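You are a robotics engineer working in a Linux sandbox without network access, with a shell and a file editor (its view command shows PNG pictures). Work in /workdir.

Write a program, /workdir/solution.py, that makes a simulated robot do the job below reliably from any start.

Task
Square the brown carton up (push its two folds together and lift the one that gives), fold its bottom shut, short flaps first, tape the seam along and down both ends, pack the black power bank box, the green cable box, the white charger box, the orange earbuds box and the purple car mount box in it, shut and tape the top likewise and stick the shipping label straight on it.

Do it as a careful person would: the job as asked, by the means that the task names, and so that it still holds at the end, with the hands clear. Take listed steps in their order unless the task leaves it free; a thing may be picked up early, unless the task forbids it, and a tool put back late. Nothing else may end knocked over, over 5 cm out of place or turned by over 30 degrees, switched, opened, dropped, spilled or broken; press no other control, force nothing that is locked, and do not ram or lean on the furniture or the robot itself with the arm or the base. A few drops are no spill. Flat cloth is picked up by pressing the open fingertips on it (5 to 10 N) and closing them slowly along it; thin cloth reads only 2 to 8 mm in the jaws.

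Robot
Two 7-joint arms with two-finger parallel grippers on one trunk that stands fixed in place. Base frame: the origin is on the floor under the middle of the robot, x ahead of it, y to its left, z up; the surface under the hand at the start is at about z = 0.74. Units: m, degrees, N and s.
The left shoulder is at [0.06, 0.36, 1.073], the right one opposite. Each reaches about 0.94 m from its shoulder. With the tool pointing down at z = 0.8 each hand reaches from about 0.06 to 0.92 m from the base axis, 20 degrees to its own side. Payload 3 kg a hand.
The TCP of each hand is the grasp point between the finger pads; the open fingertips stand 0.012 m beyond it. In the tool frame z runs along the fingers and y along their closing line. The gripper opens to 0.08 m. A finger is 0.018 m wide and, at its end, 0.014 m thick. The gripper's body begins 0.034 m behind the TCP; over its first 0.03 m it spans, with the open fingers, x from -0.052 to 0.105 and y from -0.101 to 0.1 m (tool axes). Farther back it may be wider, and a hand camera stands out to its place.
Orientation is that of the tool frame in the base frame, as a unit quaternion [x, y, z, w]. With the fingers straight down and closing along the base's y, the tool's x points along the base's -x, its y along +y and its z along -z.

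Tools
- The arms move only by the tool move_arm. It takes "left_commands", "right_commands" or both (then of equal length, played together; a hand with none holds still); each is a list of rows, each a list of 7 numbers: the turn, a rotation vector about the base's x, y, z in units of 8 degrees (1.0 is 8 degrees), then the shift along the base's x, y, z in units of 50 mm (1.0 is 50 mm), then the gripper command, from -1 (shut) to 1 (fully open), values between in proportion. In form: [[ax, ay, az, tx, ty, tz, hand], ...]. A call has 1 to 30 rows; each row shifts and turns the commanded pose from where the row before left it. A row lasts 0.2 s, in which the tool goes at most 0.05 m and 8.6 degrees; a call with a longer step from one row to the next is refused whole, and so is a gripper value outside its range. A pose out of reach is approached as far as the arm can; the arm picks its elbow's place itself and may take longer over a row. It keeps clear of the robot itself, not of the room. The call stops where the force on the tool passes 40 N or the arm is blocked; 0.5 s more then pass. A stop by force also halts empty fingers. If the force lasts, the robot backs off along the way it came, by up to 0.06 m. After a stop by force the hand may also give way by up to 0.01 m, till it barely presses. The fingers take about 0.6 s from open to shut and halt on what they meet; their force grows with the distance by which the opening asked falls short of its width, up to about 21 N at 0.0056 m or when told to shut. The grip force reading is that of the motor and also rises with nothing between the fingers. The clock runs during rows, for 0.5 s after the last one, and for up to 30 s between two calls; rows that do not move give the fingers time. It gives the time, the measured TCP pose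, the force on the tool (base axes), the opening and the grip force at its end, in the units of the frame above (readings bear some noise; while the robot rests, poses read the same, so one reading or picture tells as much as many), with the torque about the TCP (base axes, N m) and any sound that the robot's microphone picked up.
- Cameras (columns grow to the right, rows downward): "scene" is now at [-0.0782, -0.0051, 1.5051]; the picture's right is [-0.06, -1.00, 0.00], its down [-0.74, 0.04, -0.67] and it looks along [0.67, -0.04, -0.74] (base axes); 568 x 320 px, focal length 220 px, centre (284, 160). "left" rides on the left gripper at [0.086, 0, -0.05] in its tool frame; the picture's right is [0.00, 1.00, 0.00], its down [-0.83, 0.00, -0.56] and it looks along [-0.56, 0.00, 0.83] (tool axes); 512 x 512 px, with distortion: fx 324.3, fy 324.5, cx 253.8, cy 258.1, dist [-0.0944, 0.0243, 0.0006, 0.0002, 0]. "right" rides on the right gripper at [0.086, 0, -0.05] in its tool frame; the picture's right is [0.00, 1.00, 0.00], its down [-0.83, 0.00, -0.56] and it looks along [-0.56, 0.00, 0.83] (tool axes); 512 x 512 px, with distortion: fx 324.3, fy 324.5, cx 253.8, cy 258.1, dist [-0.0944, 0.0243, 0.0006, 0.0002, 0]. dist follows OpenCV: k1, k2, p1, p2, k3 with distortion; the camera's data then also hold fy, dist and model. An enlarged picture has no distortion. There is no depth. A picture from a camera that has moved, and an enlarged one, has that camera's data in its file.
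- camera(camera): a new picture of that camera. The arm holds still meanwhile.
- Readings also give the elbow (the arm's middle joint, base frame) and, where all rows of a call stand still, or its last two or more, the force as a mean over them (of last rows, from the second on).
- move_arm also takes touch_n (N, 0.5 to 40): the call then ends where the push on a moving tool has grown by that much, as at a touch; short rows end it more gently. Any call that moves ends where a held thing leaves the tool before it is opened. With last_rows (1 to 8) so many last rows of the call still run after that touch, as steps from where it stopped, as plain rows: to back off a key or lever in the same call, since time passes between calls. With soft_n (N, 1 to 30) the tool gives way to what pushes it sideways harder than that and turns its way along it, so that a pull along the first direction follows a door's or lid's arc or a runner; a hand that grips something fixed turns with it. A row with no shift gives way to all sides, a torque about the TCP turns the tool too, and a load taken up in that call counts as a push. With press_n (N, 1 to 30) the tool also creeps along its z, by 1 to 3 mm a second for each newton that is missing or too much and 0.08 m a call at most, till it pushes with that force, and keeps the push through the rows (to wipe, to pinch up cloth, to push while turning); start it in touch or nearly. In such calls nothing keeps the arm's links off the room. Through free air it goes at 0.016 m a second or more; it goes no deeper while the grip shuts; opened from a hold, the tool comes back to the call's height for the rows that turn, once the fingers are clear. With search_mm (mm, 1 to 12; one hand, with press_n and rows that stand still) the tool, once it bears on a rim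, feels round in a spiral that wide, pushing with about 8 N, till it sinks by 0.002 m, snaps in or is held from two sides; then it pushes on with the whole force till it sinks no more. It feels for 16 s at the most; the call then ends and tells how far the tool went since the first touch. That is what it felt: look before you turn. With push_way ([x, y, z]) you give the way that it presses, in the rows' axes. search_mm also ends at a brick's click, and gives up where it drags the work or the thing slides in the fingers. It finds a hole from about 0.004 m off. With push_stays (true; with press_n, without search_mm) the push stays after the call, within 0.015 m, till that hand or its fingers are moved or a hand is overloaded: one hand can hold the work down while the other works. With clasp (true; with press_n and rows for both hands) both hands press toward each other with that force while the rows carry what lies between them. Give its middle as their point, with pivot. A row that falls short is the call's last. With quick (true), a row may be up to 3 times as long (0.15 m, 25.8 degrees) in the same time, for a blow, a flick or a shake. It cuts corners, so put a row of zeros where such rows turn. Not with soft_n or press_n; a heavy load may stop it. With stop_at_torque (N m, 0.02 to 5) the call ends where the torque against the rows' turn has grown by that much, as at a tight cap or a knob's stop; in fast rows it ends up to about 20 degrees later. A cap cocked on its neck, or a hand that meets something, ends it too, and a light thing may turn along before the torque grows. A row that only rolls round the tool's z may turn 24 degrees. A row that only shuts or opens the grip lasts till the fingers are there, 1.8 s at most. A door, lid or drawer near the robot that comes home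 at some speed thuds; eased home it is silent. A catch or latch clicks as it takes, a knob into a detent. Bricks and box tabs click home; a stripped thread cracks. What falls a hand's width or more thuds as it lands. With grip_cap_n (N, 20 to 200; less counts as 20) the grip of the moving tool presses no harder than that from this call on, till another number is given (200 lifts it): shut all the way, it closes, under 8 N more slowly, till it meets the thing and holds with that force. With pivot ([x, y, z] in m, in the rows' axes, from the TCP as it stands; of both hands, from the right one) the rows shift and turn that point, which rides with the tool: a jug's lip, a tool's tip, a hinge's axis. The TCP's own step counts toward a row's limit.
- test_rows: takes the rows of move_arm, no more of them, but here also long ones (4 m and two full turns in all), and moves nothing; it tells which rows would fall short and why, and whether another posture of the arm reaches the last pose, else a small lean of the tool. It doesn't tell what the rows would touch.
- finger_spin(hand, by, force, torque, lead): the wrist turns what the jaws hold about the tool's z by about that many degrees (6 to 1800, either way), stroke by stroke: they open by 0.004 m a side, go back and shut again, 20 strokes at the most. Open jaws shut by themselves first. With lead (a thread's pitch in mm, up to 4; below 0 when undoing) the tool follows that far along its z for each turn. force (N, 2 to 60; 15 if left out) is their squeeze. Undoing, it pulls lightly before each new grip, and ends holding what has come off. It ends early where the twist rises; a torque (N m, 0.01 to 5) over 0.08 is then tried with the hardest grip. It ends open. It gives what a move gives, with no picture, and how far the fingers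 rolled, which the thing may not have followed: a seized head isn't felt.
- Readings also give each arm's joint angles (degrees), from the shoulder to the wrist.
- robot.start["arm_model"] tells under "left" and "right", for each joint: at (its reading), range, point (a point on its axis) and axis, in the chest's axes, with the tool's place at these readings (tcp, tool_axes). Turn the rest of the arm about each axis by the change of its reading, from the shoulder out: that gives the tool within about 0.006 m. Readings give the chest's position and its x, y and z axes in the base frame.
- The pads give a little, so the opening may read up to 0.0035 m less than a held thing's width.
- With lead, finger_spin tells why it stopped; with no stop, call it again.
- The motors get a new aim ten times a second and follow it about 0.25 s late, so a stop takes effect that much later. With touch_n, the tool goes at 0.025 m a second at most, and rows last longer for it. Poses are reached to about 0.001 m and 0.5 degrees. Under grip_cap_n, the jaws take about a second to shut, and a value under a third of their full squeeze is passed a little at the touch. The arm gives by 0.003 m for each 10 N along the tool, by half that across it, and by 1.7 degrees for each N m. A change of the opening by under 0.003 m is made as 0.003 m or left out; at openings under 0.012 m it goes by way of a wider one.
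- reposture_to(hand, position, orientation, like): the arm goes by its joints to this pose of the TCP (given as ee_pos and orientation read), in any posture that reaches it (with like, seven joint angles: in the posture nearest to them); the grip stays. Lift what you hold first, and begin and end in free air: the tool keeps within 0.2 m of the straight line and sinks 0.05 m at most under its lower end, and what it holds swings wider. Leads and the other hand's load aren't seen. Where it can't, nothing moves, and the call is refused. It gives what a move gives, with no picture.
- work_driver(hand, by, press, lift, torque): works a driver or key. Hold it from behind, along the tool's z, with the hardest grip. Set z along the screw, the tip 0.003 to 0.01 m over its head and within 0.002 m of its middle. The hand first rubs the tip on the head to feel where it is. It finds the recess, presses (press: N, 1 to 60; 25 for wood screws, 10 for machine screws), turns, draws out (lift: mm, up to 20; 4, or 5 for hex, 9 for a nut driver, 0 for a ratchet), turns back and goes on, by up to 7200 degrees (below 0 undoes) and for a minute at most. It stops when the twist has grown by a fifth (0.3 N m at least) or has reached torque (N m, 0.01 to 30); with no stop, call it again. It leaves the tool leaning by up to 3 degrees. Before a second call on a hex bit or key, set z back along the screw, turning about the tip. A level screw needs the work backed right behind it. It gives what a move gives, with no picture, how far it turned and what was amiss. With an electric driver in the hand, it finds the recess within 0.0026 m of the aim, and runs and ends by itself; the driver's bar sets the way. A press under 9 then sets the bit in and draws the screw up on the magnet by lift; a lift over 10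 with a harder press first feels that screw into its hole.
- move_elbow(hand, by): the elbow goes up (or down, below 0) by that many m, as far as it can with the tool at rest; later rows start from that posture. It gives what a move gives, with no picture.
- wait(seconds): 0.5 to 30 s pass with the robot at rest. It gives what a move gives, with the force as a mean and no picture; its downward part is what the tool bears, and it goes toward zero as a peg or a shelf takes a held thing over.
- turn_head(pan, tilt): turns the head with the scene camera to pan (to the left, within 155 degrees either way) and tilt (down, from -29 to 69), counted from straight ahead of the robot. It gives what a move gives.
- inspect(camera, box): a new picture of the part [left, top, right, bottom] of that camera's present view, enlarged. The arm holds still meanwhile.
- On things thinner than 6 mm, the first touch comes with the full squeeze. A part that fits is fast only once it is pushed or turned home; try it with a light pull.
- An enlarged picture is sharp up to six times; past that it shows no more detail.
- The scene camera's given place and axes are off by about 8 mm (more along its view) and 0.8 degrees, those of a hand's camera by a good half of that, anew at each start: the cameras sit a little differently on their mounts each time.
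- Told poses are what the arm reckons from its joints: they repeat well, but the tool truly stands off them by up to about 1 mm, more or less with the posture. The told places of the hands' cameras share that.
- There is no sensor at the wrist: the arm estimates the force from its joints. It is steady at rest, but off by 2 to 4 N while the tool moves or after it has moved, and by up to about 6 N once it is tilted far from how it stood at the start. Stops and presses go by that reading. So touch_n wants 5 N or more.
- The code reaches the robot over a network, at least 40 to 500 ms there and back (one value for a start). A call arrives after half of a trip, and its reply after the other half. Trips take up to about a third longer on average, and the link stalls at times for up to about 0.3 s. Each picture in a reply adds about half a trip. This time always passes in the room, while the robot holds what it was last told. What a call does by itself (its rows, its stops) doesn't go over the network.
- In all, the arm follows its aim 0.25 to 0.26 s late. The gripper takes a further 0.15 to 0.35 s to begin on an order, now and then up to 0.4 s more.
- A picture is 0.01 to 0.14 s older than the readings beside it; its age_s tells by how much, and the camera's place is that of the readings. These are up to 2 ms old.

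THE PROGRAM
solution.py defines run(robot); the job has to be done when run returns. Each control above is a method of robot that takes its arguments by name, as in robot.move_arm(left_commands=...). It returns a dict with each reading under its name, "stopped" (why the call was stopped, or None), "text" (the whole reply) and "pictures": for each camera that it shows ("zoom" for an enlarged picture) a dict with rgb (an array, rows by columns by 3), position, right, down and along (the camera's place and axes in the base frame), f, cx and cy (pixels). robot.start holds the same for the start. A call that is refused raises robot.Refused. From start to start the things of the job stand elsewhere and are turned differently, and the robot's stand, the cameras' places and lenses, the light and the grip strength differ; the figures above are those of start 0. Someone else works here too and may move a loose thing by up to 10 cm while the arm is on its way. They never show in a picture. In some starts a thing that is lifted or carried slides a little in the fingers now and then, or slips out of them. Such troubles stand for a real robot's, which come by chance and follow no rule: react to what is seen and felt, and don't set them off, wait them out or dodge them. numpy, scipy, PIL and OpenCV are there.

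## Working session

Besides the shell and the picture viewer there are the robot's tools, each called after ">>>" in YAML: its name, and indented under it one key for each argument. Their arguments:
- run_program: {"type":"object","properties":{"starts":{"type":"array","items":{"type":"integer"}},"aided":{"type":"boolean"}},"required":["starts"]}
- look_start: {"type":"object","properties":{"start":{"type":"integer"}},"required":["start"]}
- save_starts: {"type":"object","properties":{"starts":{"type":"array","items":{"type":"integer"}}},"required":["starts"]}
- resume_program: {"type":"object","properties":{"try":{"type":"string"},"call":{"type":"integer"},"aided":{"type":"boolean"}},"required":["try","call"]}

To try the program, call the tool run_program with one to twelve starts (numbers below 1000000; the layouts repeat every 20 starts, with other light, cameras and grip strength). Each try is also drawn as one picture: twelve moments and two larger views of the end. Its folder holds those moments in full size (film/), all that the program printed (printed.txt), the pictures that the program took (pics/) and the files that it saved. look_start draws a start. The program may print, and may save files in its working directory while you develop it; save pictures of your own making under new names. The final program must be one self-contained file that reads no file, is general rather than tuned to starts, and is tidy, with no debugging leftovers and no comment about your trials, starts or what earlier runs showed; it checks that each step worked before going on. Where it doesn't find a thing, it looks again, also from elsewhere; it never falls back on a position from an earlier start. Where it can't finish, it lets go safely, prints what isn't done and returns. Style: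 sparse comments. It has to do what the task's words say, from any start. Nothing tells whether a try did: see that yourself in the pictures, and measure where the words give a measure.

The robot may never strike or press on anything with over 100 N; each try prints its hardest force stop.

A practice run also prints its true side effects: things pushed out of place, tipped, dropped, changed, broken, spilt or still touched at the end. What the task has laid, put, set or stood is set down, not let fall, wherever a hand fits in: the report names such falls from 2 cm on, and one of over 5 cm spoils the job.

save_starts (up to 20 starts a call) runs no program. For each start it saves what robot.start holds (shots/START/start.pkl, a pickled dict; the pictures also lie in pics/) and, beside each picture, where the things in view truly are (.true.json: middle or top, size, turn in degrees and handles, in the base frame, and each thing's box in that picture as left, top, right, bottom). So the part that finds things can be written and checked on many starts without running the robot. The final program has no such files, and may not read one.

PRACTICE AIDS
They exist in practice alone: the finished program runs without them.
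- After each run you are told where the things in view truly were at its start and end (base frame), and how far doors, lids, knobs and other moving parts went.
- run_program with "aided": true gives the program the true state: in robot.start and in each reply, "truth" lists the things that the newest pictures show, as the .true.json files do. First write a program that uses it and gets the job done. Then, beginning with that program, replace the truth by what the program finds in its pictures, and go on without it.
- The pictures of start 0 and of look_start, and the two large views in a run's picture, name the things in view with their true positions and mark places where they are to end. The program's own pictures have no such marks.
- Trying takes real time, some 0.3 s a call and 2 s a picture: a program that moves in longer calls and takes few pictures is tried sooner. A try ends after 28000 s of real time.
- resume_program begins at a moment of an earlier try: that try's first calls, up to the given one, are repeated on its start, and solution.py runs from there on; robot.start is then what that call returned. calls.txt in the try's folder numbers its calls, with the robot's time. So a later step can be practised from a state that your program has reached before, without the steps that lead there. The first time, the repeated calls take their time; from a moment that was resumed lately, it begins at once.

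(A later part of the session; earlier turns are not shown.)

>>> run_program:
  starts: [176,177,178,179,180,181,182,183,184,185,186,187]
  aided: true

```text
start 176: the program ran to its end; ended at 878 s after 445 calls; force stops 0; side effects: none; picture: runs/097_start176/film.png
truly, at the start (base frame, m): brown carton middle [0.455, 0.04, 0.742], turned -90.0 degrees; black power bank box middle [0.385, 0.25, 0.762], turned -92.0 degrees; brown carton inside top [0.41, 0.04, 0.818], turned -90.0 degrees; green cable box middle [0.47, 0.36, 0.76], turned -92.0 degrees; white charger box middle [0.503, 0.25, 0.765], turned -90.0 degrees; orange earbuds box middle [0.585, 0.36, 0.763], turned -90.0 degrees; purple car mount box middle [0.6, 0.25, 0.765], turned -88.0 degrees; shipping label middle [0.474, -0.495, 0.815], turned -90.0 degrees; brown carton back wall middle [0.455, -0.11, 0.751], turned to 178.0 degrees (shut 90.0, open 0.0); brown carton back top flap middle [0.544, -0.11, 0.751], turned to 0.0 degrees (shut 90.0, open 0.0); brown carton back bottom flap middle [0.366, -0.11, 0.751], turned to 0.0 degrees (shut 90.0, open 0.0); brown carton front top flap middle [0.544, 0.04, 0.742], turned to 0.0 degrees (shut 90.0, open 0.0); brown carton left wall middle [0.455, 0.075, 0.748], turned to 2.0 degrees (shut 90.0, open 0.0); brown carton left top flap middle [0.54, 0.075, 0.748], turned to 0.0 degrees (shut 90.0, open 0.0); picking mat middle [0.485, 0.305, 0.744], turned -90.0 degrees; brown carton front bottom flap middle [0.366, 0.04, 0.742], turned to 0.0 degrees (shut 90.0, open 0.0)
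truly, at the end (base frame, m): brown carton middle [0.436, 0.063, 0.866], turned 169.0 degrees; black power bank box middle [0.385, 0.25, 0.762], turned -92.0 degrees; brown carton inside top [0.422, -0.012, 0.911], turned 169.0 degrees; green cable box middle [0.47, 0.36, 0.76], turned -92.0 degrees; white charger box middle [0.503, 0.25, 0.765], turned -90.0 degrees; orange earbuds box middle [0.585, 0.36, 0.763], turned -90.0 degrees; purple car mount box middle [0.6, 0.25, 0.765], turned -88.0 degrees; shipping label middle [0.474, -0.495, 0.815], turned -90.0 degrees; red tape gun middle [0.481, -0.341, 0.769], turned 8.0 degrees; brown carton back bottom flap middle [0.409, -0.057, 0.94], turned to 52.9 degrees (shut 90.0, open 0.0); label feeder middle [0.5, -0.495, 0.777], turned -90.0 degrees; brown carton back wall middle [0.404, -0.087, 0.866], turned to 91.5 degrees (shut 90.0, open 0.0); brown carton front bottom flap middle [0.431, 0.033, 0.94], turned to 52.7 degrees (shut 90.0, open 0.0); picking mat middle [0.485, 0.305, 0.744], turned -90.0 degrees; brown carton left bottom flap middle [0.492, -0.025, 0.914], turned to 88.2 degrees (shut 90.0, open 0.0); brown carton right bottom flap middle [0.347, 0.001, 0.914], turned to 88.2 degrees (shut 90.0, open 0.0)
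truly, parts that move: brown carton back wall turns from 90 (shut) to 0 (open) degrees: 178 at the start, 45 to 178 on the way, 91.5 at the end; brown carton back top flap turns from 90 (shut) to 0 (open) degrees: 0 at the start, -3.8 to 1.2 on the way, -1 at the end; brown carton back bottom flap turns from 90 (shut) to 0 (open) degrees: 0 at the start, 0 to 90.3 on the way, 52.9 at the end; brown carton front top flap turns from 90 (shut) to 0 (open) degrees: 0 at the start, 0 to 1.1 on the way, 1.1 at the end; brown carton left wall turns from 90 (shut) to 0 (open) degrees: 2 at the start, 2 to 135 on the way, 88.5 at the end; brown carton left top flap turns from 90 (shut) to 0 (open) degrees: 0 at the start, 0 to 2.4 on the way, 1 at the end; brown carton front bottom flap turns from 90 (shut) to 0 (open) degrees: 0 at the start, 0 to 90.3 on the way, 52.7 at the end; brown carton right top flap turns from 90 (shut) to 0 (open) degrees: -0 at the start, -0 to -0 on the way, 0 at the end
Trying again: drill
Trying again: drill
Trying again: drill
Trying again: drill
The carton is packed, taped and labelled.

start 177: the program ran to its end; ended at 948 s after 465 calls; force stops 0; side effects: none; picture: runs/097_start177/film.png
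truly, at the start (base frame, m): brown carton middle [0.401, 0.025, 0.742], turned -65.0 degrees; black power bank box middle [0.397, 0.256, 0.762], turned -94.0 degrees; brown carton inside top [0.361, 0.006, 0.818], turned -65.0 degrees; green cable box middle [0.485, 0.363, 0.76], turned -94.0 degrees; white charger box middle [0.515, 0.252, 0.765], turned -92.0 degrees; orange earbuds box middle [0.6, 0.359, 0.763], turned -92.0 degrees; purple car mount box middle [0.611, 0.249, 0.765], turned -90.0 degrees; shipping label middle [0.479, -0.507, 0.815], turned -83.0 degrees; picking mat middle [0.498, 0.308, 0.744], turned -92.0 degrees; brown carton back wall middle [0.465, -0.11, 0.751], turned to 178.0 degrees (shut 90.0, open 0.0); brown carton back top flap middle [0.545, -0.072, 0.751], turned to 0.0 degrees (shut 90.0, open 0.0); red tape gun middle [0.499, -0.308, 0.769], turned 12.0 degrees; brown carton back bottom flap middle [0.385, -0.148, 0.751], turned to 0.0 degrees (shut 90.0, open 0.0); brown carton left top flap middle [0.463, 0.093, 0.748], turned to 0.0 degrees (shut 90.0, open 0.0); leaflet middle [0.79, -0.035, 0.873], turned -90.0 degrees; brown carton front top flap middle [0.481, 0.063, 0.742], turned to 0.0 degrees (shut 90.0, open 0.0)
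truly, at the end (base frame, m): brown carton middle [0.426, 0.066, 0.866], turned 170.0 degrees; black power bank box middle [0.397, 0.256, 0.762], turned -94.0 degrees; brown carton inside top [0.412, -0.01, 0.911], turned 170.0 degrees; green cable box middle [0.485, 0.363, 0.76], turned -94.0 degrees; white charger box middle [0.515, 0.252, 0.765], turned -92.0 degrees; orange earbuds box middle [0.6, 0.359, 0.763], turned -92.0 degrees; purple car mount box middle [0.611, 0.249, 0.765], turned -90.0 degrees; shipping label middle [0.48, -0.509, 0.815], turned -85.0 degrees; brown carton back bottom flap middle [0.402, -0.055, 0.94], turned to 52.8 degrees (shut 90.0, open 0.0); red tape gun middle [0.503, -0.313, 0.769], turned 16.0 degrees; label feeder middle [0.506, -0.507, 0.777], turned -85.0 degrees; brown carton front bottom flap middle [0.421, 0.036, 0.94], turned to 52.6 degrees (shut 90.0, open 0.0); brown carton back wall middle [0.397, -0.085, 0.866], turned to 91.0 degrees (shut 90.0, open 0.0); picking mat middle [0.498, 0.308, 0.744], turned -92.0 degrees; brown carton left bottom flap middle [0.484, -0.022, 0.915], turned to 87.8 degrees (shut 90.0, open 0.0); brown carton right bottom flap middle [0.339, 0.003, 0.915], turned to 87.8 degrees (shut 90.0, open 0.0)
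truly, parts that move: brown carton back wall turns from 90 (shut) to 0 (open) degrees: 178 at the start, 45 to 178 on the way, 91 at the end; brown carton back top flap turns from 90 (shut) to 0 (open) degrees: 0 at the start, -2.8 to 0.8 on the way, 0.5 at the end; brown carton back bottom flap turns from 90 (shut) to 0 (open) degrees: 0 at the start, 0 to 90.3 on the way, 52.8 at the end; brown carton left top flap turns from 90 (shut) to 0 (open) degrees: 0 at the start, 0 to 0 on the way, 0 at the end; brown carton front top flap turns from 90 (shut) to 0 (open) degrees: 0 at the start, 0 to 0.4 on the way, 0.4 at the end; brown carton right wall turns from 90 (shut) to 0 (open) degrees: 2 at the start, 2 to 135 on the way, 89 at the end; brown carton right top flap turns from 90 (shut) to 0 (open) degrees: -0 at the start, -0 to -0 on the way, 0 at the end; brown carton right bottom flap turns from 90 (shut) to 0 (open) degrees: -0 at the start, -0 to 121.5 on the way, 87.8 at the end
Trying again: drill
Trying again: the right hand finds nothing to press on
Trying again: stopped in row 6 (right hand): the held thing left the tool; the commanded pose is now the measured one
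Trying again: drill
Trying again: drill
Trying again: drill
The carton is packed, taped and labelled.

start 178: the program ran to its end; ended at 805 s after 454 calls; force stops 0; side effects: goods charger was dropped, not set down; goods mount was dropped, not set down; white charger box was let fall 18 cm into its place; purple car mount box was let fall 16 cm into its place; picture: runs/097_start178/film.png
truly, at the start (base frame, m): black power bank box middle [0.592, 0.25, 0.762], turned -90.0 degrees; brown carton inside top [0.654, 0.036, 0.818], turned -81.0 degrees; green cable box middle [0.674, 0.362, 0.76], turned -90.0 degrees; white charger box middle [0.71, 0.253, 0.765], turned -88.0 degrees; orange earbuds box middle [0.789, 0.366, 0.763], turned -88.0 degrees; purple car mount box middle [0.807, 0.256, 0.765], turned -86.0 degrees; shipping label middle [0.674, -0.495, 0.815], turned -90.0 degrees; brown carton back bottom flap middle [0.635, -0.119, 0.751], turned to 0.0 degrees (shut 90.0, open 0.0); red tape gun middle [0.691, -0.31, 0.769], turned 8.0 degrees; brown carton back wall middle [0.723, -0.104, 0.751], turned to 178.0 degrees (shut 90.0, open 0.0); brown carton back top flap middle [0.81, -0.09, 0.751], turned to 0.0 degrees (shut 90.0, open 0.0); brown carton front bottom flap middle [0.611, 0.029, 0.742], turned to 0.0 degrees (shut 90.0, open 0.0); brown carton left bottom flap middle [0.609, 0.064, 0.748], turned to 0.0 degrees (shut 90.0, open 0.0); brown carton left wall middle [0.693, 0.078, 0.748], turned to 2.0 degrees (shut 90.0, open 0.0); label feeder middle [0.7, -0.495, 0.777], turned -90.0 degrees; brown carton front top flap middle [0.786, 0.058, 0.742], turned to 0.0 degrees (shut 90.0, open 0.0)
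truly, at the end (base frame, m): brown carton middle [0.576, 0.055, 0.792], turned -10.0 degrees; black power bank box middle [0.642, -0.016, 0.761], turned 170.0 degrees; green cable box middle [0.5, 0.011, 0.759], turned -10.0 degrees; white charger box middle [0.567, -0.009, 0.761], turned -11.0 degrees; orange earbuds box middle [0.641, -0.017, 0.79], turned -10.0 degrees; purple car mount box middle [0.567, -0.007, 0.795], turned -14.0 degrees; shipping label middle [0.674, -0.495, 0.815], turned -90.0 degrees; brown carton back top flap middle [0.55, -0.118, 0.875], turned to -34.3 degrees (shut 90.0, open 0.0); brown carton front top flap middle [0.58, 0.076, 0.875], turned to -33.8 degrees (shut 90.0, open 0.0)
truly, parts that move: brown carton back bottom flap turns from 90 (shut) to 0 (open) degrees: 0 at the start, 0 to 90.3 on the way, 89.7 at the end; brown carton back wall turns from 90 (shut) to 0 (open) degrees: 178 at the start, 45 to 178 on the way, 92.4 at the end; brown carton back top flap turns from 90 (shut) to 0 (open) degrees: 0 at the start, -68.4 to 5.9 on the way, -34.3 at the end; brown carton front bottom flap turns from 90 (shut) to 0 (open) degrees: 0 at the start, 0 to 90.3 on the way, 89.8 at the end; brown carton left bottom flap turns from 90 (shut) to 0 (open) degrees: 0 at the start, 0 to 109 on the way, 89.7 at the end; brown carton left wall turns from 90 (shut) to 0 (open) degrees: 2 at the start, 2 to 135 on the way, 87.6 at the end; brown carton front top flap turns from 90 (shut) to 0 (open) degrees: 0 at the start, -67.7 to 6.3 on the way, -33.8 at the end; brown carton right bottom flap turns from 90 (shut) to 0 (open) degrees: -0 at the start, -0 to 126.6 on the way, 89.7 at the end
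Packing was cut short: drill
Packing was cut short: drill
Stopped: stopped in row 4 (left hand): the held thing left the tool; the commanded pose is now the measured one. Not done: packing the purple car mount box, folding its top shut.

start 179: the program ran to its end; ended at 780 s after 422 calls; force stops 0; side effects: none; picture: runs/097_start179/film.png
truly, at the start (base frame, m): brown carton middle [0.484, 0.021, 0.742], turned -81.0 degrees; black power bank box middle [0.431, 0.249, 0.762], turned -91.0 degrees; brown carton inside top [0.44, 0.014, 0.818], turned -81.0 degrees; green cable box middle [0.514, 0.361, 0.76], turned -91.0 degrees; white charger box middle [0.549, 0.251, 0.765], turned -89.0 degrees; orange earbuds box middle [0.629, 0.363, 0.763], turned -89.0 degrees; purple car mount box middle [0.646, 0.253, 0.765], turned -87.0 degrees; shipping label middle [0.5, -0.502, 0.815], turned -88.0 degrees; brown carton back top flap middle [0.597, -0.112, 0.751], turned to 0.0 degrees (shut 90.0, open 0.0); picking mat middle [0.53, 0.306, 0.744], turned -89.0 degrees; brown carton back wall middle [0.509, -0.127, 0.751], turned to 178.0 degrees (shut 90.0, open 0.0); red tape gun middle [0.539, -0.305, 0.769], turned 11.0 degrees; brown carton back bottom flap middle [0.421, -0.141, 0.751], turned to 0.0 degrees (shut 90.0, open 0.0); brown carton front top flap middle [0.572, 0.036, 0.742], turned to 0.0 degrees (shut 90.0, open 0.0); brown carton left top flap middle [0.562, 0.07, 0.748], turned to 0.0 degrees (shut 90.0, open 0.0); brown carton left wall middle [0.479, 0.056, 0.748], turned to 2.0 degrees (shut 90.0, open 0.0)
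truly, at the end (base frame, m): brown carton middle [0.489, 0.056, 0.866], turned 168.0 degrees; black power bank box middle [0.431, 0.249, 0.762], turned -91.0 degrees; brown carton inside top [0.473, -0.019, 0.911], turned 168.0 degrees; green cable box middle [0.514, 0.361, 0.76], turned -91.0 degrees; white charger box middle [0.549, 0.251, 0.765], turned -89.0 degrees; orange earbuds box middle [0.629, 0.363, 0.763], turned -89.0 degrees; purple car mount box middle [0.646, 0.253, 0.765], turned -87.0 degrees; shipping label middle [0.5, -0.503, 0.815], turned -89.0 degrees; brown carton back bottom flap middle [0.457, -0.063, 0.94], turned to 53.0 degrees (shut 90.0, open 0.0); label feeder middle [0.526, -0.502, 0.777], turned -89.0 degrees; brown carton back wall middle [0.451, -0.093, 0.866], turned to 92.5 degrees (shut 90.0, open 0.0); red tape gun middle [0.548, -0.31, 0.769], turned 17.0 degrees; brown carton front bottom flap middle [0.482, 0.026, 0.94], turned to 52.7 degrees (shut 90.0, open 0.0); picking mat middle [0.53, 0.306, 0.744], turned -89.0 degrees; brown carton left bottom flap middle [0.542, -0.032, 0.914], turned to 88.7 degrees (shut 90.0, open 0.0); brown carton right bottom flap middle [0.397, -0.005, 0.914], turned to 88.8 degrees (shut 90.0, open 0.0)
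truly, parts that move: brown carton back top flap turns from 90 (shut) to 0 (open) degrees: 0 at the start, -3.1 to 1.5 on the way, 1.1 at the end; brown carton back wall turns from 90 (shut) to 0 (open) degrees: 178 at the start, 45 to 178 on the way, 92.5 at the end; brown carton back bottom flap turns from 90 (shut) to 0 (open) degrees: 0 at the start, 0 to 90.3 on the way, 53 at the end; brown carton front top flap turns from 90 (shut) to 0 (open) degrees: 0 at the start, 0 to 1.1 on the way, 1.1 at the end; brown carton left top flap turns from 90 (shut) to 0 (open) degrees: 0 at the start, 0 to 0 on the way, 0 at the end; brown carton left wall turns from 90 (shut) to 0 (open) degrees: 2 at the start, 2 to 135 on the way, 87.5 at the end; brown carton right wall turns from 90 (shut) to 0 (open) degrees: 2 at the start, 2 to 135 on the way, 87.5 at the end; brown carton right bottom flap turns from 90 (shut) to 0 (open) degrees: -0 at the start, -0 to 127 on the way, 88.8 at the end
Trying again: drill
Trying again: drill
Trying again: drill
Trying again: the hand does not get round the tape gun
The carton is packed, taped and labelled.

start 180: the program ran to its end; ended at 886 s after 506 calls; force stops 0; side effects: none; picture: runs/097_start180/film.png
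truly, at the start (base frame, m): brown carton middle [0.542, 0.046, 0.742], turned -91.0 degrees; black power bank box middle [0.491, 0.25, 0.762], turned -92.0 degrees; brown carton inside top [0.497, 0.046, 0.818], turned -91.0 degrees; green cable box middle [0.576, 0.361, 0.76], turned -92.0 degrees; white charger box middle [0.609, 0.251, 0.765], turned -90.0 degrees; orange earbuds box middle [0.691, 0.361, 0.763], turned -90.0 degrees; purple car mount box middle [0.706, 0.251, 0.765], turned -88.0 degrees; shipping label middle [0.578, -0.502, 0.815], turned -92.0 degrees; picking mat middle [0.591, 0.306, 0.744], turned -90.0 degrees; brown carton back top flap middle [0.627, -0.106, 0.751], turned to 0.0 degrees (shut 90.0, open 0.0); leaflet middle [0.89, -0.035, 0.873], turned -90.0 degrees; brown carton back wall middle [0.538, -0.104, 0.751], turned to 178.0 degrees (shut 90.0, open 0.0); brown carton front top flap middle [0.63, 0.044, 0.742], turned to 0.0 degrees (shut 90.0, open 0.0); red tape gun middle [0.6, -0.319, 0.769], turned 11.0 degrees; brown carton left top flap middle [0.627, 0.079, 0.748], turned to 0.0 degrees (shut 90.0, open 0.0); brown carton back bottom flap middle [0.45, -0.103, 0.751], turned to 0.0 degrees (shut 90.0, open 0.0)
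truly, at the end (base frame, m): black power bank box middle [0.491, 0.25, 0.762], turned -92.0 degrees; brown carton inside top [0.514, -0.016, 0.911], turned 169.0 degrees; green cable box middle [0.576, 0.361, 0.76], turned -92.0 degrees; white charger box middle [0.609, 0.251, 0.765], turned -90.0 degrees; orange earbuds box middle [0.691, 0.361, 0.763], turned -90.0 degrees; purple car mount box middle [0.706, 0.251, 0.765], turned -88.0 degrees; shipping label middle [0.578, -0.505, 0.815], turned -90.0 degrees; brown carton back bottom flap middle [0.505, -0.062, 0.94], turned to 52.6 degrees (shut 90.0, open 0.0); brown carton back wall middle [0.499, -0.091, 0.866], turned to 90.3 degrees (shut 90.0, open 0.0); brown carton front bottom flap middle [0.522, 0.03, 0.941], turned to 52.1 degrees (shut 90.0, open 0.0); label feeder middle [0.604, -0.505, 0.777], turned -90.0 degrees; red tape gun middle [0.597, -0.322, 0.769], turned 13.0 degrees; brown carton right bottom flap middle [0.441, -0.002, 0.915], turned to 87.3 degrees (shut 90.0, open 0.0); picking mat middle [0.591, 0.306, 0.744], turned -90.0 degrees; brown carton left bottom flap middle [0.586, -0.03, 0.915], turned to 87.3 degrees (shut 90.0, open 0.0)
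truly, parts that move: brown carton back top flap turns from 90 (shut) to 0 (open) degrees: 0 at the start, -2.9 to 1.4 on the way, 0.8 at the end; brown carton back wall turns from 90 (shut) to 0 (open) degrees: 178 at the start, 45 to 178 on the way, 90.3 at the end; brown carton front top flap turns from 90 (shut) to 0 (open) degrees: 0 at the start, 0 to 0.5 on the way, 0.5 at the end; brown carton left top flap turns from 90 (shut) to 0 (open) degrees: 0 at the start, 0 to 0 on the way, 0 at the end; brown carton back bottom flap turns from 90 (shut) to 0 (open) degrees: 0 at the start, 0 to 90.3 on the way, 52.6 at the end; brown carton right top flap turns from 90 (shut) to 0 (open) degrees: -0 at the start, -0 to -0 on the way, 0 at the end; brown carton right wall turns from 90 (shut) to 0 (open) degrees: 2 at the start, 2 to 135 on the way, 89.7 at the end; brown carton right bottom flap turns from 90 (shut) to 0 (open) degrees: -0 at the start, -0 to 123.9 on the way, 87.3 at the end
Trying again: drill
The tape gun is not back in its place.
The carton is packed, taped and labelled.

start 181: the program ran to its end; ended at 768 s after 406 calls; force stops 0; side effects: order carton back top is still touched; order carton front top is still touched; goods charger was dropped, not set down; white charger box was let fall 16 cm into its place; picture: runs/097_start181/film.png
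truly, at the start (base frame, m): brown carton middle [0.556, 0.015, 0.742], turned -108.0 degrees; black power bank box middle [0.421, 0.267, 0.762], turned -99.0 degrees; brown carton inside top [0.513, 0.029, 0.818], turned -108.0 degrees; green cable box middle [0.518, 0.366, 0.76], turned -99.0 degrees; white charger box middle [0.538, 0.253, 0.765], turned -97.0 degrees; orange earbuds box middle [0.632, 0.353, 0.763], turned -97.0 degrees; purple car mount box middle [0.634, 0.242, 0.765], turned -95.0 degrees; shipping label middle [0.555, -0.501, 0.815], turned -86.0 degrees; brown carton back top flap middle [0.595, -0.154, 0.751], turned to 0.0 degrees (shut 90.0, open 0.0); red tape gun middle [0.53, -0.335, 0.769], turned 10.0 degrees; picking mat middle [0.527, 0.31, 0.744], turned -97.0 degrees; leaflet middle [0.84, -0.035, 0.873], turned -90.0 degrees; brown carton back wall middle [0.51, -0.128, 0.751], turned to 178.0 degrees (shut 90.0, open 0.0); brown carton front top flap middle [0.64, -0.012, 0.742], turned to 0.0 degrees (shut 90.0, open 0.0); brown carton left top flap middle [0.647, 0.023, 0.748], turned to 0.0 degrees (shut 90.0, open 0.0); brown carton left bottom flap middle [0.485, 0.074, 0.748], turned to 0.0 degrees (shut 90.0, open 0.0)
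truly, at the end (base frame, m): brown carton middle [0.456, 0.07, 0.792], turned -14.0 degrees; orange earbuds box middle [0.516, -0.007, 0.79], turned -16.0 degrees; purple car mount box middle [0.444, 0.014, 0.794], turned -15.0 degrees; shipping label middle [0.555, -0.501, 0.815], turned -86.0 degrees; brown carton left top flap middle [0.367, 0.013, 0.839], turned to 89.9 degrees (shut 90.0, open 0.0); brown carton left wall middle [0.33, 0.021, 0.792], turned to 89.5 degrees (shut 90.0, open 0.0); brown carton back top flap middle [0.43, -0.043, 0.843], turned to 90.2 degrees (shut 90.0, open 0.0); brown carton front top flap middle [0.447, 0.033, 0.843], turned to 90.2 degrees (shut 90.0, open 0.0); brown carton back wall middle [0.421, -0.08, 0.792], turned to 90.5 degrees (shut 90.0, open 0.0); brown carton back bottom flap middle [0.43, -0.043, 0.742], turned to 90.0 degrees (shut 90.0, open 0.0); brown carton right top flap middle [0.51, -0.023, 0.839], turned to 89.9 degrees (shut 90.0, open 0.0); brown carton right wall middle [0.547, -0.032, 0.792], turned to 89.5 degrees (shut 90.0, open 0.0); red tape gun middle [0.54, -0.34, 0.769], turned 15.0 degrees; picking mat middle [0.527, 0.31, 0.744], turned -97.0 degrees; label feeder middle [0.581, -0.499, 0.777], turned -86.0 degrees; leaflet middle [0.84, -0.035, 0.873], turned -90.0 degrees
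truly, parts that move: brown carton back top flap turns from 90 (shut) to 0 (open) degrees: 0 at the start, -68.7 to 90.3 on the way, 90.2 at the end; brown carton back wall turns from 90 (shut) to 0 (open) degrees: 178 at the start, 45 to 178 on the way, 90.5 at the end; brown carton front top flap turns from 90 (shut) to 0 (open) degrees: 0 at the start, -99.7 to 90.3 on the way, 90.2 at the end; brown carton left top flap turns from 90 (shut) to 0 (open) degrees: 0 at the start, -0.9 to 118.4 on the way, 89.9 at the end; brown carton left bottom flap turns from 90 (shut) to 0 (open) degrees: 0 at the start, 0 to 110.7 on the way, 89.7 at the end; brown carton right top flap turns from 90 (shut) to 0 (open) degrees: -0 at the start, -0 to 116.7 on the way, 89.9 at the end; brown carton right wall turns from 90 (shut) to 0 (open) degrees: 2 at the start, 2 to 135 on the way, 89.5 at the end; brown carton right bottom flap turns from 90 (shut) to 0 (open) degrees: -0 at the start, -0 to 125.7 on the way, 89.7 at the end
Packing was cut short: drill
Packing was cut short: drill
The carton is packed, taped and labelled.

start 182: the program ran to its end; ended at 309 s after 162 calls; force stops 0; side effects: none; picture: runs/097_start182/film.png
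truly, at the start (base frame, m): brown carton middle [0.605, 0.14, 0.742], turned -90.0 degrees; black power bank box middle [0.535, 0.35, 0.762], turned -92.0 degrees; brown carton inside top [0.56, 0.14, 0.818], turned -90.0 degrees; green cable box middle [0.62, 0.46, 0.76], turned -92.0 degrees; white charger box middle [0.653, 0.35, 0.765], turned -90.0 degrees; orange earbuds box middle [0.735, 0.46, 0.763], turned -90.0 degrees; purple car mount box middle [0.75, 0.35, 0.765], turned -88.0 degrees; shipping label middle [0.624, -0.395, 0.815], turned -90.0 degrees; brown carton back wall middle [0.605, -0.01, 0.751], turned to 178.0 degrees (shut 90.0, open 0.0); brown carton back bottom flap middle [0.516, -0.01, 0.751], turned to 0.0 degrees (shut 90.0, open 0.0); brown carton back top flap middle [0.694, -0.01, 0.751], turned to 0.0 degrees (shut 90.0, open 0.0); picking mat middle [0.635, 0.405, 0.744], turned -90.0 degrees; brown carton front bottom flap middle [0.516, 0.14, 0.742], turned to 0.0 degrees (shut 90.0, open 0.0); brown carton left wall middle [0.605, 0.175, 0.748], turned to 2.0 degrees (shut 90.0, open 0.0); brown carton front top flap middle [0.694, 0.14, 0.742], turned to 0.0 degrees (shut 90.0, open 0.0); brown carton left bottom flap middle [0.52, 0.175, 0.748], turned to 0.0 degrees (shut 90.0, open 0.0)
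truly, at the end (base frame, m): brown carton middle [0.585, 0.096, 0.866], turned 169.0 degrees; black power bank box middle [0.535, 0.35, 0.762], turned -92.0 degrees; brown carton inside top [0.571, 0.021, 0.911], turned 169.0 degrees; green cable box middle [0.62, 0.46, 0.76], turned -92.0 degrees; white charger box middle [0.653, 0.35, 0.765], turned -90.0 degrees; orange earbuds box middle [0.735, 0.46, 0.763], turned -90.0 degrees; purple car mount box middle [0.75, 0.35, 0.765], turned -88.0 degrees; shipping label middle [0.624, -0.395, 0.815], turned -90.0 degrees; brown carton front bottom flap middle [0.579, 0.066, 0.94], turned to 52.6 degrees (shut 90.0, open 0.0); brown carton right bottom flap middle [0.495, 0.034, 0.914], turned to 88.7 degrees (shut 90.0, open 0.0); label feeder middle [0.65, -0.395, 0.777], turned -90.0 degrees; brown carton back bottom flap middle [0.557, -0.024, 0.94], turned to 52.9 degrees (shut 90.0, open 0.0); brown carton right wall middle [0.458, 0.042, 0.866], turned to 87.8 degrees (shut 90.0, open 0.0); brown carton back wall middle [0.551, -0.054, 0.866], turned to 92.2 degrees (shut 90.0, open 0.0); picking mat middle [0.635, 0.405, 0.744], turned -90.0 degrees
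truly, parts that move: brown carton back wall turns from 90 (shut) to 0 (open) degrees: 178 at the start, 45 to 178 on the way, 92.2 at the end; brown carton back bottom flap turns from 90 (shut) to 0 (open) degrees: 0 at the start, 0 to 90.3 on the way, 52.9 at the end; brown carton back top flap turns from 90 (shut) to 0 (open) degrees: 0 at the start, -2.8 to 0.4 on the way, 0.3 at the end; brown carton front bottom flap turns from 90 (shut) to 0 (open) degrees: 0 at the start, 0 to 90.3 on the way, 52.6 at the end; brown carton left wall turns from 90 (shut) to 0 (open) degrees: 2 at the start, 2 to 135 on the way, 87.8 at the end; brown carton front top flap turns from 90 (shut) to 0 (open) degrees: 0 at the start, 0 to 0.7 on the way, 0.7 at the end; brown carton left bottom flap turns from 90 (shut) to 0 (open) degrees: 0 at the start, 0 to 111.6 on the way, 89 at the end; brown carton left top flap turns from 90 (shut) to 0 (open) degrees: 0 at the start, 0 to 0 on the way, 0 at the end
Trying again: stopped in row 5 (right hand): the held thing left the tool; the commanded pose is now the measured one
Trying again: drill
Trying again: the tape gun is not in sight
Stopped: the tape gun is not in sight. Not done: drill.

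start 183: the program ran to its end; ended at 570 s after 274 calls; force stops 7, the hardest at 42 N; side effects: none; picture: runs/097_start183/film.png
truly, at the start (base frame, m): brown carton middle [0.609, -0.03, 0.742], turned -91.0 degrees; black power bank box middle [0.485, 0.193, 0.762], turned -90.0 degrees; brown carton inside top [0.565, -0.03, 0.818], turned -91.0 degrees; green cable box middle [0.566, 0.306, 0.76], turned -90.0 degrees; white charger box middle [0.603, 0.197, 0.765], turned -88.0 degrees; orange earbuds box middle [0.681, 0.31, 0.763], turned -88.0 degrees; purple car mount box middle [0.7, 0.2, 0.765], turned -86.0 degrees; shipping label middle [0.598, -0.551, 0.815], turned -96.0 degrees; brown carton back wall middle [0.607, -0.18, 0.751], turned to 178.0 degrees (shut 90.0, open 0.0); red tape gun middle [0.596, -0.371, 0.769], turned 13.0 degrees; brown carton back top flap middle [0.696, -0.181, 0.751], turned to 0.0 degrees (shut 90.0, open 0.0); brown carton back bottom flap middle [0.519, -0.179, 0.751], turned to 0.0 degrees (shut 90.0, open 0.0); picking mat middle [0.583, 0.251, 0.744], turned -88.0 degrees; brown carton front top flap middle [0.698, -0.031, 0.742], turned to 0.0 degrees (shut 90.0, open 0.0); brown carton front bottom flap middle [0.52, -0.029, 0.742], turned to 0.0 degrees (shut 90.0, open 0.0); brown carton left wall middle [0.61, 0.005, 0.748], turned to 2.0 degrees (shut 90.0, open 0.0)
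truly, at the end (base frame, m): brown carton middle [0.538, 0.007, 0.866], turned 171.0 degrees; black power bank box middle [0.485, 0.193, 0.762], turned -90.0 degrees; brown carton inside top [0.525, -0.069, 0.911], turned 171.0 degrees; green cable box middle [0.566, 0.306, 0.76], turned -90.0 degrees; white charger box middle [0.603, 0.197, 0.765], turned -88.0 degrees; orange earbuds box middle [0.681, 0.31, 0.763], turned -88.0 degrees; purple car mount box middle [0.7, 0.2, 0.765], turned -86.0 degrees; shipping label middle [0.598, -0.551, 0.815], turned -96.0 degrees; brown carton back bottom flap middle [0.512, -0.113, 0.94], turned to 53.1 degrees (shut 90.0, open 0.0); brown carton back wall middle [0.507, -0.143, 0.866], turned to 92.5 degrees (shut 90.0, open 0.0); brown carton right bottom flap middle [0.449, -0.058, 0.914], turned to 88.7 degrees (shut 90.0, open 0.0); brown carton left bottom flap middle [0.595, -0.079, 0.914], turned to 88.7 degrees (shut 90.0, open 0.0); brown carton front bottom flap middle [0.533, -0.023, 0.94], turned to 52.9 degrees (shut 90.0, open 0.0); brown carton right wall middle [0.412, -0.05, 0.866], turned to 87.5 degrees (shut 90.0, open 0.0); brown carton back top flap middle [0.507, -0.144, 0.778], turned to -0.9 degrees (shut 90.0, open 0.0); red tape gun middle [0.627, -0.212, 0.769], turned -112.0 degrees
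truly, parts that move: brown carton back wall turns from 90 (shut) to 0 (open) degrees: 178 at the start, 45 to 178 on the way, 92.5 at the end; brown carton back top flap turns from 90 (shut) to 0 (open) degrees: 0 at the start, -2.7 to 0.6 on the way, -0.9 at the end; brown carton back bottom flap turns from 90 (shut) to 0 (open) degrees: 0 at the start, 0 to 90.3 on the way, 53.1 at the end; brown carton front top flap turns from 90 (shut) to 0 (open) degrees: 0 at the start, 0 to 1.3 on the way, 1.3 at the end; brown carton front bottom flap turns from 90 (shut) to 0 (open) degrees: 0 at the start, 0 to 90.3 on the way, 52.9 at the end; brown carton left wall turns from 90 (shut) to 0 (open) degrees: 2 at the start, 2 to 135 on the way, 87.5 at the end; brown carton right wall turns from 90 (shut) to 0 (open) degrees: 2 at the start, 2 to 135 on the way, 87.5 at the end; brown carton right bottom flap turns from 90 (shut) to 0 (open) degrees: -0 at the start, -0 to 128.8 on the way, 88.7 at the end
Trying again: drill
The tape gun is not back in its place.
Trying again: stopped in row 22 (right hand): the force on the tool passed its limit at 40 N (the readings are from after the stop); the commanded pose is now the measured one
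Trying again: stopped in row 22 (right hand): the force on the tool passed its limit at 41 N (the readings are from after the stop); the commanded pose is now the measured one
Trying again: stopped in row 22 (right hand): the force on the tool passed its limit at 40 N (the readings are from after the stop); the commanded pose is now the measured one
Stopped: stopped in row 22 (right hand): the force on the tool passed its limit at 42 N (the readings are from after the stop); the commanded pose is now the measured one. Not done: drill.

start 184: the program ran to its end; ended at 406 s after 195 calls; force stops 0; side effects: none; picture: runs/097_start184/film.png
truly, at the start (base frame, m): brown carton middle [0.655, 0.14, 0.742], turned -90.0 degrees; black power bank box middle [0.585, 0.35, 0.762], turned -92.0 degrees; brown carton inside top [0.61, 0.14, 0.818], turned -90.0 degrees; green cable box middle [0.67, 0.46, 0.76], turned -92.0 degrees; white charger box middle [0.703, 0.35, 0.765], turned -90.0 degrees; orange earbuds box middle [0.785, 0.46, 0.763], turned -90.0 degrees; purple car mount box middle [0.8, 0.35, 0.765], turned -88.0 degrees; shipping label middle [0.674, -0.395, 0.815], turned -90.0 degrees; brown carton back wall middle [0.655, -0.01, 0.751], turned to 178.0 degrees (shut 90.0, open 0.0); brown carton back top flap middle [0.744, -0.01, 0.751], turned to 0.0 degrees (shut 90.0, open 0.0); brown carton back bottom flap middle [0.566, -0.01, 0.751], turned to 0.0 degrees (shut 90.0, open 0.0); red tape gun middle [0.68, -0.235, 0.769], turned 10.0 degrees; brown carton front top flap middle [0.744, 0.14, 0.742], turned to 0.0 degrees (shut 90.0, open 0.0); brown carton left wall middle [0.655, 0.175, 0.748], turned to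 2.0 degrees (shut 90.0, open 0.0); brown carton front bottom flap middle [0.566, 0.14, 0.742], turned to 0.0 degrees (shut 90.0, open 0.0); brown carton left top flap middle [0.74, 0.175, 0.748], turned to 0.0 degrees (shut 90.0, open 0.0)
truly, at the end (base frame, m): brown carton middle [0.619, 0.096, 0.866], turned 170.0 degrees; black power bank box middle [0.585, 0.35, 0.762], turned -92.0 degrees; brown carton inside top [0.605, 0.021, 0.911], turned 170.0 degrees; green cable box middle [0.67, 0.46, 0.76], turned -92.0 degrees; white charger box middle [0.703, 0.35, 0.765], turned -90.0 degrees; orange earbuds box middle [0.785, 0.46, 0.763], turned -90.0 degrees; purple car mount box middle [0.8, 0.35, 0.765], turned -88.0 degrees; shipping label middle [0.674, -0.395, 0.815], turned -90.0 degrees; brown carton front bottom flap middle [0.614, 0.066, 0.94], turned to 52.7 degrees (shut 90.0, open 0.0); brown carton right bottom flap middle [0.53, 0.033, 0.914], turned to 88.5 degrees (shut 90.0, open 0.0); brown carton right wall middle [0.493, 0.041, 0.866], turned to 88.2 degrees (shut 90.0, open 0.0); brown carton back bottom flap middle [0.593, -0.024, 0.94], turned to 53.0 degrees (shut 90.0, open 0.0)
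truly, parts that move: brown carton back wall turns from 90 (shut) to 0 (open) degrees: 178 at the start, 45 to 178 on the way, 91.8 at the end; brown carton back top flap turns from 90 (shut) to 0 (open) degrees: 0 at the start, -3.3 to 0.6 on the way, 0.6 at the end; brown carton back bottom flap turns from 90 (shut) to 0 (open) degrees: 0 at the start, 0 to 90.3 on the way, 53 at the end; brown carton front top flap turns from 90 (shut) to 0 (open) degrees: 0 at the start, -0.1 to 0.6 on the way, 0.6 at the end; brown carton left wall turns from 90 (shut) to 0 (open) degrees: 2 at the start, 2 to 135 on the way, 88.2 at the end; brown carton front bottom flap turns from 90 (shut) to 0 (open) degrees: 0 at the start, 0 to 90.3 on the way, 52.7 at the end; brown carton left top flap turns from 90 (shut) to 0 (open) degrees: 0 at the start, 0 to 0 on the way, 0 at the end; brown carton left bottom flap turns from 90 (shut) to 0 (open) degrees: 0 at the start, 0 to 107.8 on the way, 88.6 at the end
Trying again: drill
Trying again: the tape gun is not in sight
Trying again: the tape gun is not in sight
Stopped: the tape gun is not in sight. Not done: drill.

start 185: the program ran to its end; ended at 757 s after 416 calls; force stops 0; side effects: order carton back top is still touched; order carton front top is still touched; picture: runs/097_start185/film.png
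truly, at the start (base frame, m): brown carton middle [0.476, 0.013, 0.742], turned -89.0 degrees; black power bank box middle [0.438, 0.255, 0.762], turned -96.0 degrees; brown carton inside top [0.432, 0.012, 0.818], turned -89.0 degrees; green cable box middle [0.531, 0.359, 0.76], turned -96.0 degrees; white charger box middle [0.556, 0.247, 0.765], turned -94.0 degrees; orange earbuds box middle [0.646, 0.35, 0.763], turned -94.0 degrees; purple car mount box middle [0.653, 0.24, 0.765], turned -92.0 degrees; shipping label middle [0.508, -0.497, 0.815], turned -89.0 degrees; brown carton back wall middle [0.48, -0.137, 0.751], turned to 178.0 degrees (shut 90.0, open 0.0); brown carton back top flap middle [0.568, -0.135, 0.751], turned to 0.0 degrees (shut 90.0, open 0.0); brown carton front top flap middle [0.565, 0.015, 0.742], turned to 0.0 degrees (shut 90.0, open 0.0); brown carton back bottom flap middle [0.391, -0.139, 0.751], turned to 0.0 degrees (shut 90.0, open 0.0); brown carton left wall middle [0.476, 0.048, 0.748], turned to 2.0 degrees (shut 90.0, open 0.0); brown carton left top flap middle [0.56, 0.05, 0.748], turned to 0.0 degrees (shut 90.0, open 0.0); picking mat middle [0.542, 0.303, 0.744], turned -94.0 degrees; brown carton front bottom flap middle [0.388, 0.011, 0.742], turned to 0.0 degrees (shut 90.0, open 0.0)
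truly, at the end (base frame, m): brown carton middle [0.455, 0.052, 0.792], turned -13.0 degrees; orange earbuds box middle [0.515, -0.022, 0.79], turned -15.0 degrees; purple car mount box middle [0.442, -0.006, 0.794], turned -14.0 degrees; shipping label middle [0.508, -0.497, 0.815], turned -89.0 degrees; brown carton left top flap middle [0.366, -0.006, 0.839], turned to 89.8 degrees (shut 90.0, open 0.0); brown carton left wall middle [0.329, 0.002, 0.792], turned to 89.4 degrees (shut 90.0, open 0.0); brown carton back top flap middle [0.43, -0.061, 0.843], turned to 90.1 degrees (shut 90.0, open 0.0); brown carton front top flap middle [0.446, 0.015, 0.843], turned to 90.1 degrees (shut 90.0, open 0.0); brown carton back wall middle [0.421, -0.098, 0.792], turned to 90.6 degrees (shut 90.0, open 0.0); brown carton back bottom flap middle [0.43, -0.061, 0.742], turned to 90.0 degrees (shut 90.0, open 0.0); brown carton right top flap middle [0.509, -0.04, 0.839], turned to 89.8 degrees (shut 90.0, open 0.0); brown carton right wall middle [0.547, -0.049, 0.792], turned to 89.4 degrees (shut 90.0, open 0.0); red tape gun middle [0.528, -0.324, 0.769], turned 11.0 degrees; label feeder middle [0.534, -0.496, 0.777], turned -89.0 degrees; picking mat middle [0.542, 0.303, 0.744], turned -94.0 degrees; leaflet middle [0.84, -0.035, 0.873], turned -90.0 degrees
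truly, parts that move: brown carton back wall turns from 90 (shut) to 0 (open) degrees: 178 at the start, 45 to 178 on the way, 90.6 at the end; brown carton back top flap turns from 90 (shut) to 0 (open) degrees: 0 at the start, -68.1 to 90.3 on the way, 90.1 at the end; brown carton front top flap turns from 90 (shut) to 0 (open) degrees: 0 at the start, -121.1 to 90.3 on the way, 90.1 at the end; brown carton back bottom flap turns from 90 (shut) to 0 (open) degrees: 0 at the start, 0 to 90.3 on the way, 90 at the end; brown carton left wall turns from 90 (shut) to 0 (open) degrees: 2 at the start, 2 to 135 on the way, 89.4 at the end; brown carton left top flap turns from 90 (shut) to 0 (open) degrees: 0 at the start, -1.5 to 123.4 on the way, 89.8 at the end; brown carton front bottom flap turns from 90 (shut) to 0 (open) degrees: 0 at the start, 0 to 90.3 on the way, 90 at the end; brown carton right wall turns from 90 (shut) to 0 (open) degrees: 2 at the start, 2 to 135 on the way, 89.4 at the end
Packing was cut short: drill
Packing was cut short: drill
Packing was cut short: stopped in row 6 (left hand): the held thing left the tool; the commanded pose is now the measured one
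The carton is packed, taped and labelled.

start 186: the program ran to its end; ended at 558 s after 301 calls; force stops 0; side effects: none; picture: runs/097_start186/film.png
truly, at the start (base frame, m): brown carton middle [0.607, 0.154, 0.742], turned -84.0 degrees; black power bank box middle [0.588, 0.354, 0.762], turned -93.0 degrees; brown carton inside top [0.563, 0.15, 0.818], turned -84.0 degrees; green cable box middle [0.676, 0.463, 0.76], turned -93.0 degrees; white charger box middle [0.706, 0.352, 0.765], turned -91.0 degrees; orange earbuds box middle [0.791, 0.46, 0.763], turned -91.0 degrees; purple car mount box middle [0.803, 0.35, 0.765], turned -89.0 degrees; shipping label middle [0.693, -0.403, 0.815], turned -85.0 degrees; picking mat middle [0.689, 0.407, 0.744], turned -91.0 degrees; brown carton back bottom flap middle [0.534, -0.004, 0.751], turned to 0.0 degrees (shut 90.0, open 0.0); brown carton left wall middle [0.604, 0.189, 0.748], turned to 2.0 degrees (shut 90.0, open 0.0); brown carton left bottom flap middle [0.519, 0.18, 0.748], turned to 0.0 degrees (shut 90.0, open 0.0); brown carton back wall middle [0.623, 0.005, 0.751], turned to 178.0 degrees (shut 90.0, open 0.0); brown carton left top flap middle [0.688, 0.198, 0.748], turned to 0.0 degrees (shut 90.0, open 0.0); brown carton front bottom flap middle [0.519, 0.145, 0.742], turned to 0.0 degrees (shut 90.0, open 0.0); brown carton front top flap middle [0.696, 0.163, 0.742], turned to 0.0 degrees (shut 90.0, open 0.0)
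truly, at the end (base frame, m): brown carton middle [0.613, 0.104, 0.866], turned 169.0 degrees; black power bank box middle [0.588, 0.354, 0.762], turned -93.0 degrees; brown carton inside top [0.598, 0.029, 0.911], turned 169.0 degrees; green cable box middle [0.676, 0.463, 0.76], turned -93.0 degrees; white charger box middle [0.706, 0.352, 0.765], turned -91.0 degrees; orange earbuds box middle [0.791, 0.46, 0.763], turned -91.0 degrees; purple car mount box middle [0.803, 0.35, 0.765], turned -89.0 degrees; shipping label middle [0.693, -0.403, 0.815], turned -85.0 degrees; brown carton front bottom flap middle [0.607, 0.074, 0.94], turned to 52.8 degrees (shut 90.0, open 0.0); brown carton right bottom flap middle [0.523, 0.042, 0.914], turned to 88.4 degrees (shut 90.0, open 0.0); brown carton right wall middle [0.486, 0.051, 0.866], turned to 88.2 degrees (shut 90.0, open 0.0); brown carton back bottom flap middle [0.584, -0.016, 0.94], turned to 52.9 degrees (shut 90.0, open 0.0)
truly, parts that move: brown carton back bottom flap turns from 90 (shut) to 0 (open) degrees: 0 at the start, 0 to 90.3 on the way, 52.9 at the end; brown carton left wall turns from 90 (shut) to 0 (open) degrees: 2 at the start, 2 to 135 on the way, 88.1 at the end; brown carton left bottom flap turns from 90 (shut) to 0 (open) degrees: 0 at the start, 0 to 111.1 on the way, 89 at the end; brown carton back wall turns from 90 (shut) to 0 (open) degrees: 178 at the start, 45 to 178 on the way, 91.9 at the end; brown carton left top flap turns from 90 (shut) to 0 (open) degrees: 0 at the start, 0 to 0 on the way, 0 at the end; brown carton front bottom flap turns from 90 (shut) to 0 (open) degrees: 0 at the start, 0 to 90.3 on the way, 52.8 at the end; brown carton front top flap turns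 from 90 (shut) to 0 (open) degrees: 0 at the start, 0 to 0.2 on the way, 0.2 at the end; brown carton right wall turns from 90 (shut) to 0 (open) degrees: 2 at the start, 2 to 135 on the way, 88.2 at the end
Trying again: drill
Trying again: the tape gun is not in sight
Trying again: the tape gun is not in sight
Trying again: drill
Trying again: drill
Trying again: row 18 (row 18: the arm is stretched; short by 0.023 m and 4.0 degrees)
Trying again: row 18 (row 18: the arm is stretched; short by 0.019 m and 2.0 degrees)
Stopped: row 18 (row 18: the arm is stretched; short by 0.021 m and 4.0 degrees). Not done: drill.

start 187: the program ran to its end; ended at 720 s after 413 calls; force stops 0; side effects: order carton back top is still touched; order carton front top is still touched; picture: runs/097_start187/film.png
truly, at the start (base frame, m): brown carton middle [0.601, 0.043, 0.742], turned -86.0 degrees; black power bank box middle [0.525, 0.261, 0.762], turned -97.0 degrees; brown carton inside top [0.556, 0.04, 0.818], turned -86.0 degrees; green cable box middle [0.62, 0.362, 0.76], turned -97.0 degrees; white charger box middle [0.642, 0.249, 0.765], turned -95.0 degrees; orange earbuds box middle [0.735, 0.351, 0.763], turned -95.0 degrees; purple car mount box middle [0.739, 0.24, 0.765], turned -93.0 degrees; shipping label middle [0.623, -0.502, 0.815], turned -92.0 degrees; brown carton back wall middle [0.611, -0.106, 0.751], turned to 178.0 degrees (shut 90.0, open 0.0); brown carton back top flap middle [0.699, -0.101, 0.751], turned to 0.0 degrees (shut 90.0, open 0.0); brown carton back bottom flap middle [0.522, -0.112, 0.751], turned to 0.0 degrees (shut 90.0, open 0.0); picking mat middle [0.63, 0.306, 0.744], turned -95.0 degrees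; red tape gun middle [0.639, -0.301, 0.769], turned 8.0 degrees; brown carton front top flap middle [0.69, 0.049, 0.742], turned to 0.0 degrees (shut 90.0, open 0.0); brown carton left wall middle [0.599, 0.078, 0.748], turned to 2.0 degrees (shut 90.0, open 0.0); brown carton front bottom flap middle [0.512, 0.037, 0.742], turned to 0.0 degrees (shut 90.0, open 0.0)
truly, at the end (base frame, m): brown carton middle [0.541, 0.067, 0.792], turned -12.0 degrees; orange earbuds box middle [0.603, -0.005, 0.79], turned -14.0 degrees; shipping label middle [0.623, -0.502, 0.815], turned -92.0 degrees; brown carton left top flap middle [0.454, 0.008, 0.839], turned to 90.0 degrees (shut 90.0, open 0.0); brown carton left wall middle [0.417, 0.016, 0.792], turned to 88.9 degrees (shut 90.0, open 0.0); brown carton back top flap middle [0.519, -0.046, 0.843], turned to 90.2 degrees (shut 90.0, open 0.0); brown carton front top flap middle [0.533, 0.03, 0.843], turned to 90.3 degrees (shut 90.0, open 0.0); brown carton back wall middle [0.511, -0.083, 0.792], turned to 91.1 degrees (shut 90.0, open 0.0); brown carton back bottom flap middle [0.519, -0.046, 0.742], turned to 90.0 degrees (shut 90.0, open 0.0); brown carton front bottom flap middle [0.533, 0.03, 0.742], turned to 90.0 degrees (shut 90.0, open 0.0); brown carton right top flap middle [0.598, -0.024, 0.839], turned to 90.0 degrees (shut 90.0, open 0.0); brown carton right wall middle [0.635, -0.032, 0.792], turned to 88.9 degrees (shut 90.0, open 0.0); red tape gun middle [0.648, -0.305, 0.769], turned 12.0 degrees; label feeder middle [0.649, -0.503, 0.777], turned -92.0 degrees; picking mat middle [0.63, 0.306, 0.744], turned -95.0 degrees; leaflet middle [0.94, -0.035, 0.873], turned -90.0 degrees
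truly, parts that move: brown carton back wall turns from 90 (shut) to 0 (open) degrees: 178 at the start, 45 to 178 on the way, 91.1 at the end; brown carton back top flap turns from 90 (shut) to 0 (open) degrees: 0 at the start, -67.9 to 90.3 on the way, 90.2 at the end; brown carton back bottom flap turns from 90 (shut) to 0 (open) degrees: 0 at the start, 0 to 90.3 on the way, 90 at the end; brown carton front top flap turns from 90 (shut) to 0 (open) degrees: 0 at the start, -97.9 to 90.3 on the way, 90.3 at the end; brown carton left wall turns from 90 (shut) to 0 (open) degrees: 2 at the start, 2 to 135 on the way, 88.9 at the end; brown carton front bottom flap turns from 90 (shut) to 0 (open) degrees: 0 at the start, 0 to 90.3 on the way, 90 at the end; brown carton right wall turns from 90 (shut) to 0 (open) degrees: 2 at the start, 2 to 135 on the way, 88.9 at the end; brown carton right bottom flap turns from 90 (shut) to 0 (open) degrees: -0 at the start, -0 to 121 on the way, 89.7 at the end
Packing was cut short: drill
Packing was cut short: drill
The carton is packed, taped and labelled.
```

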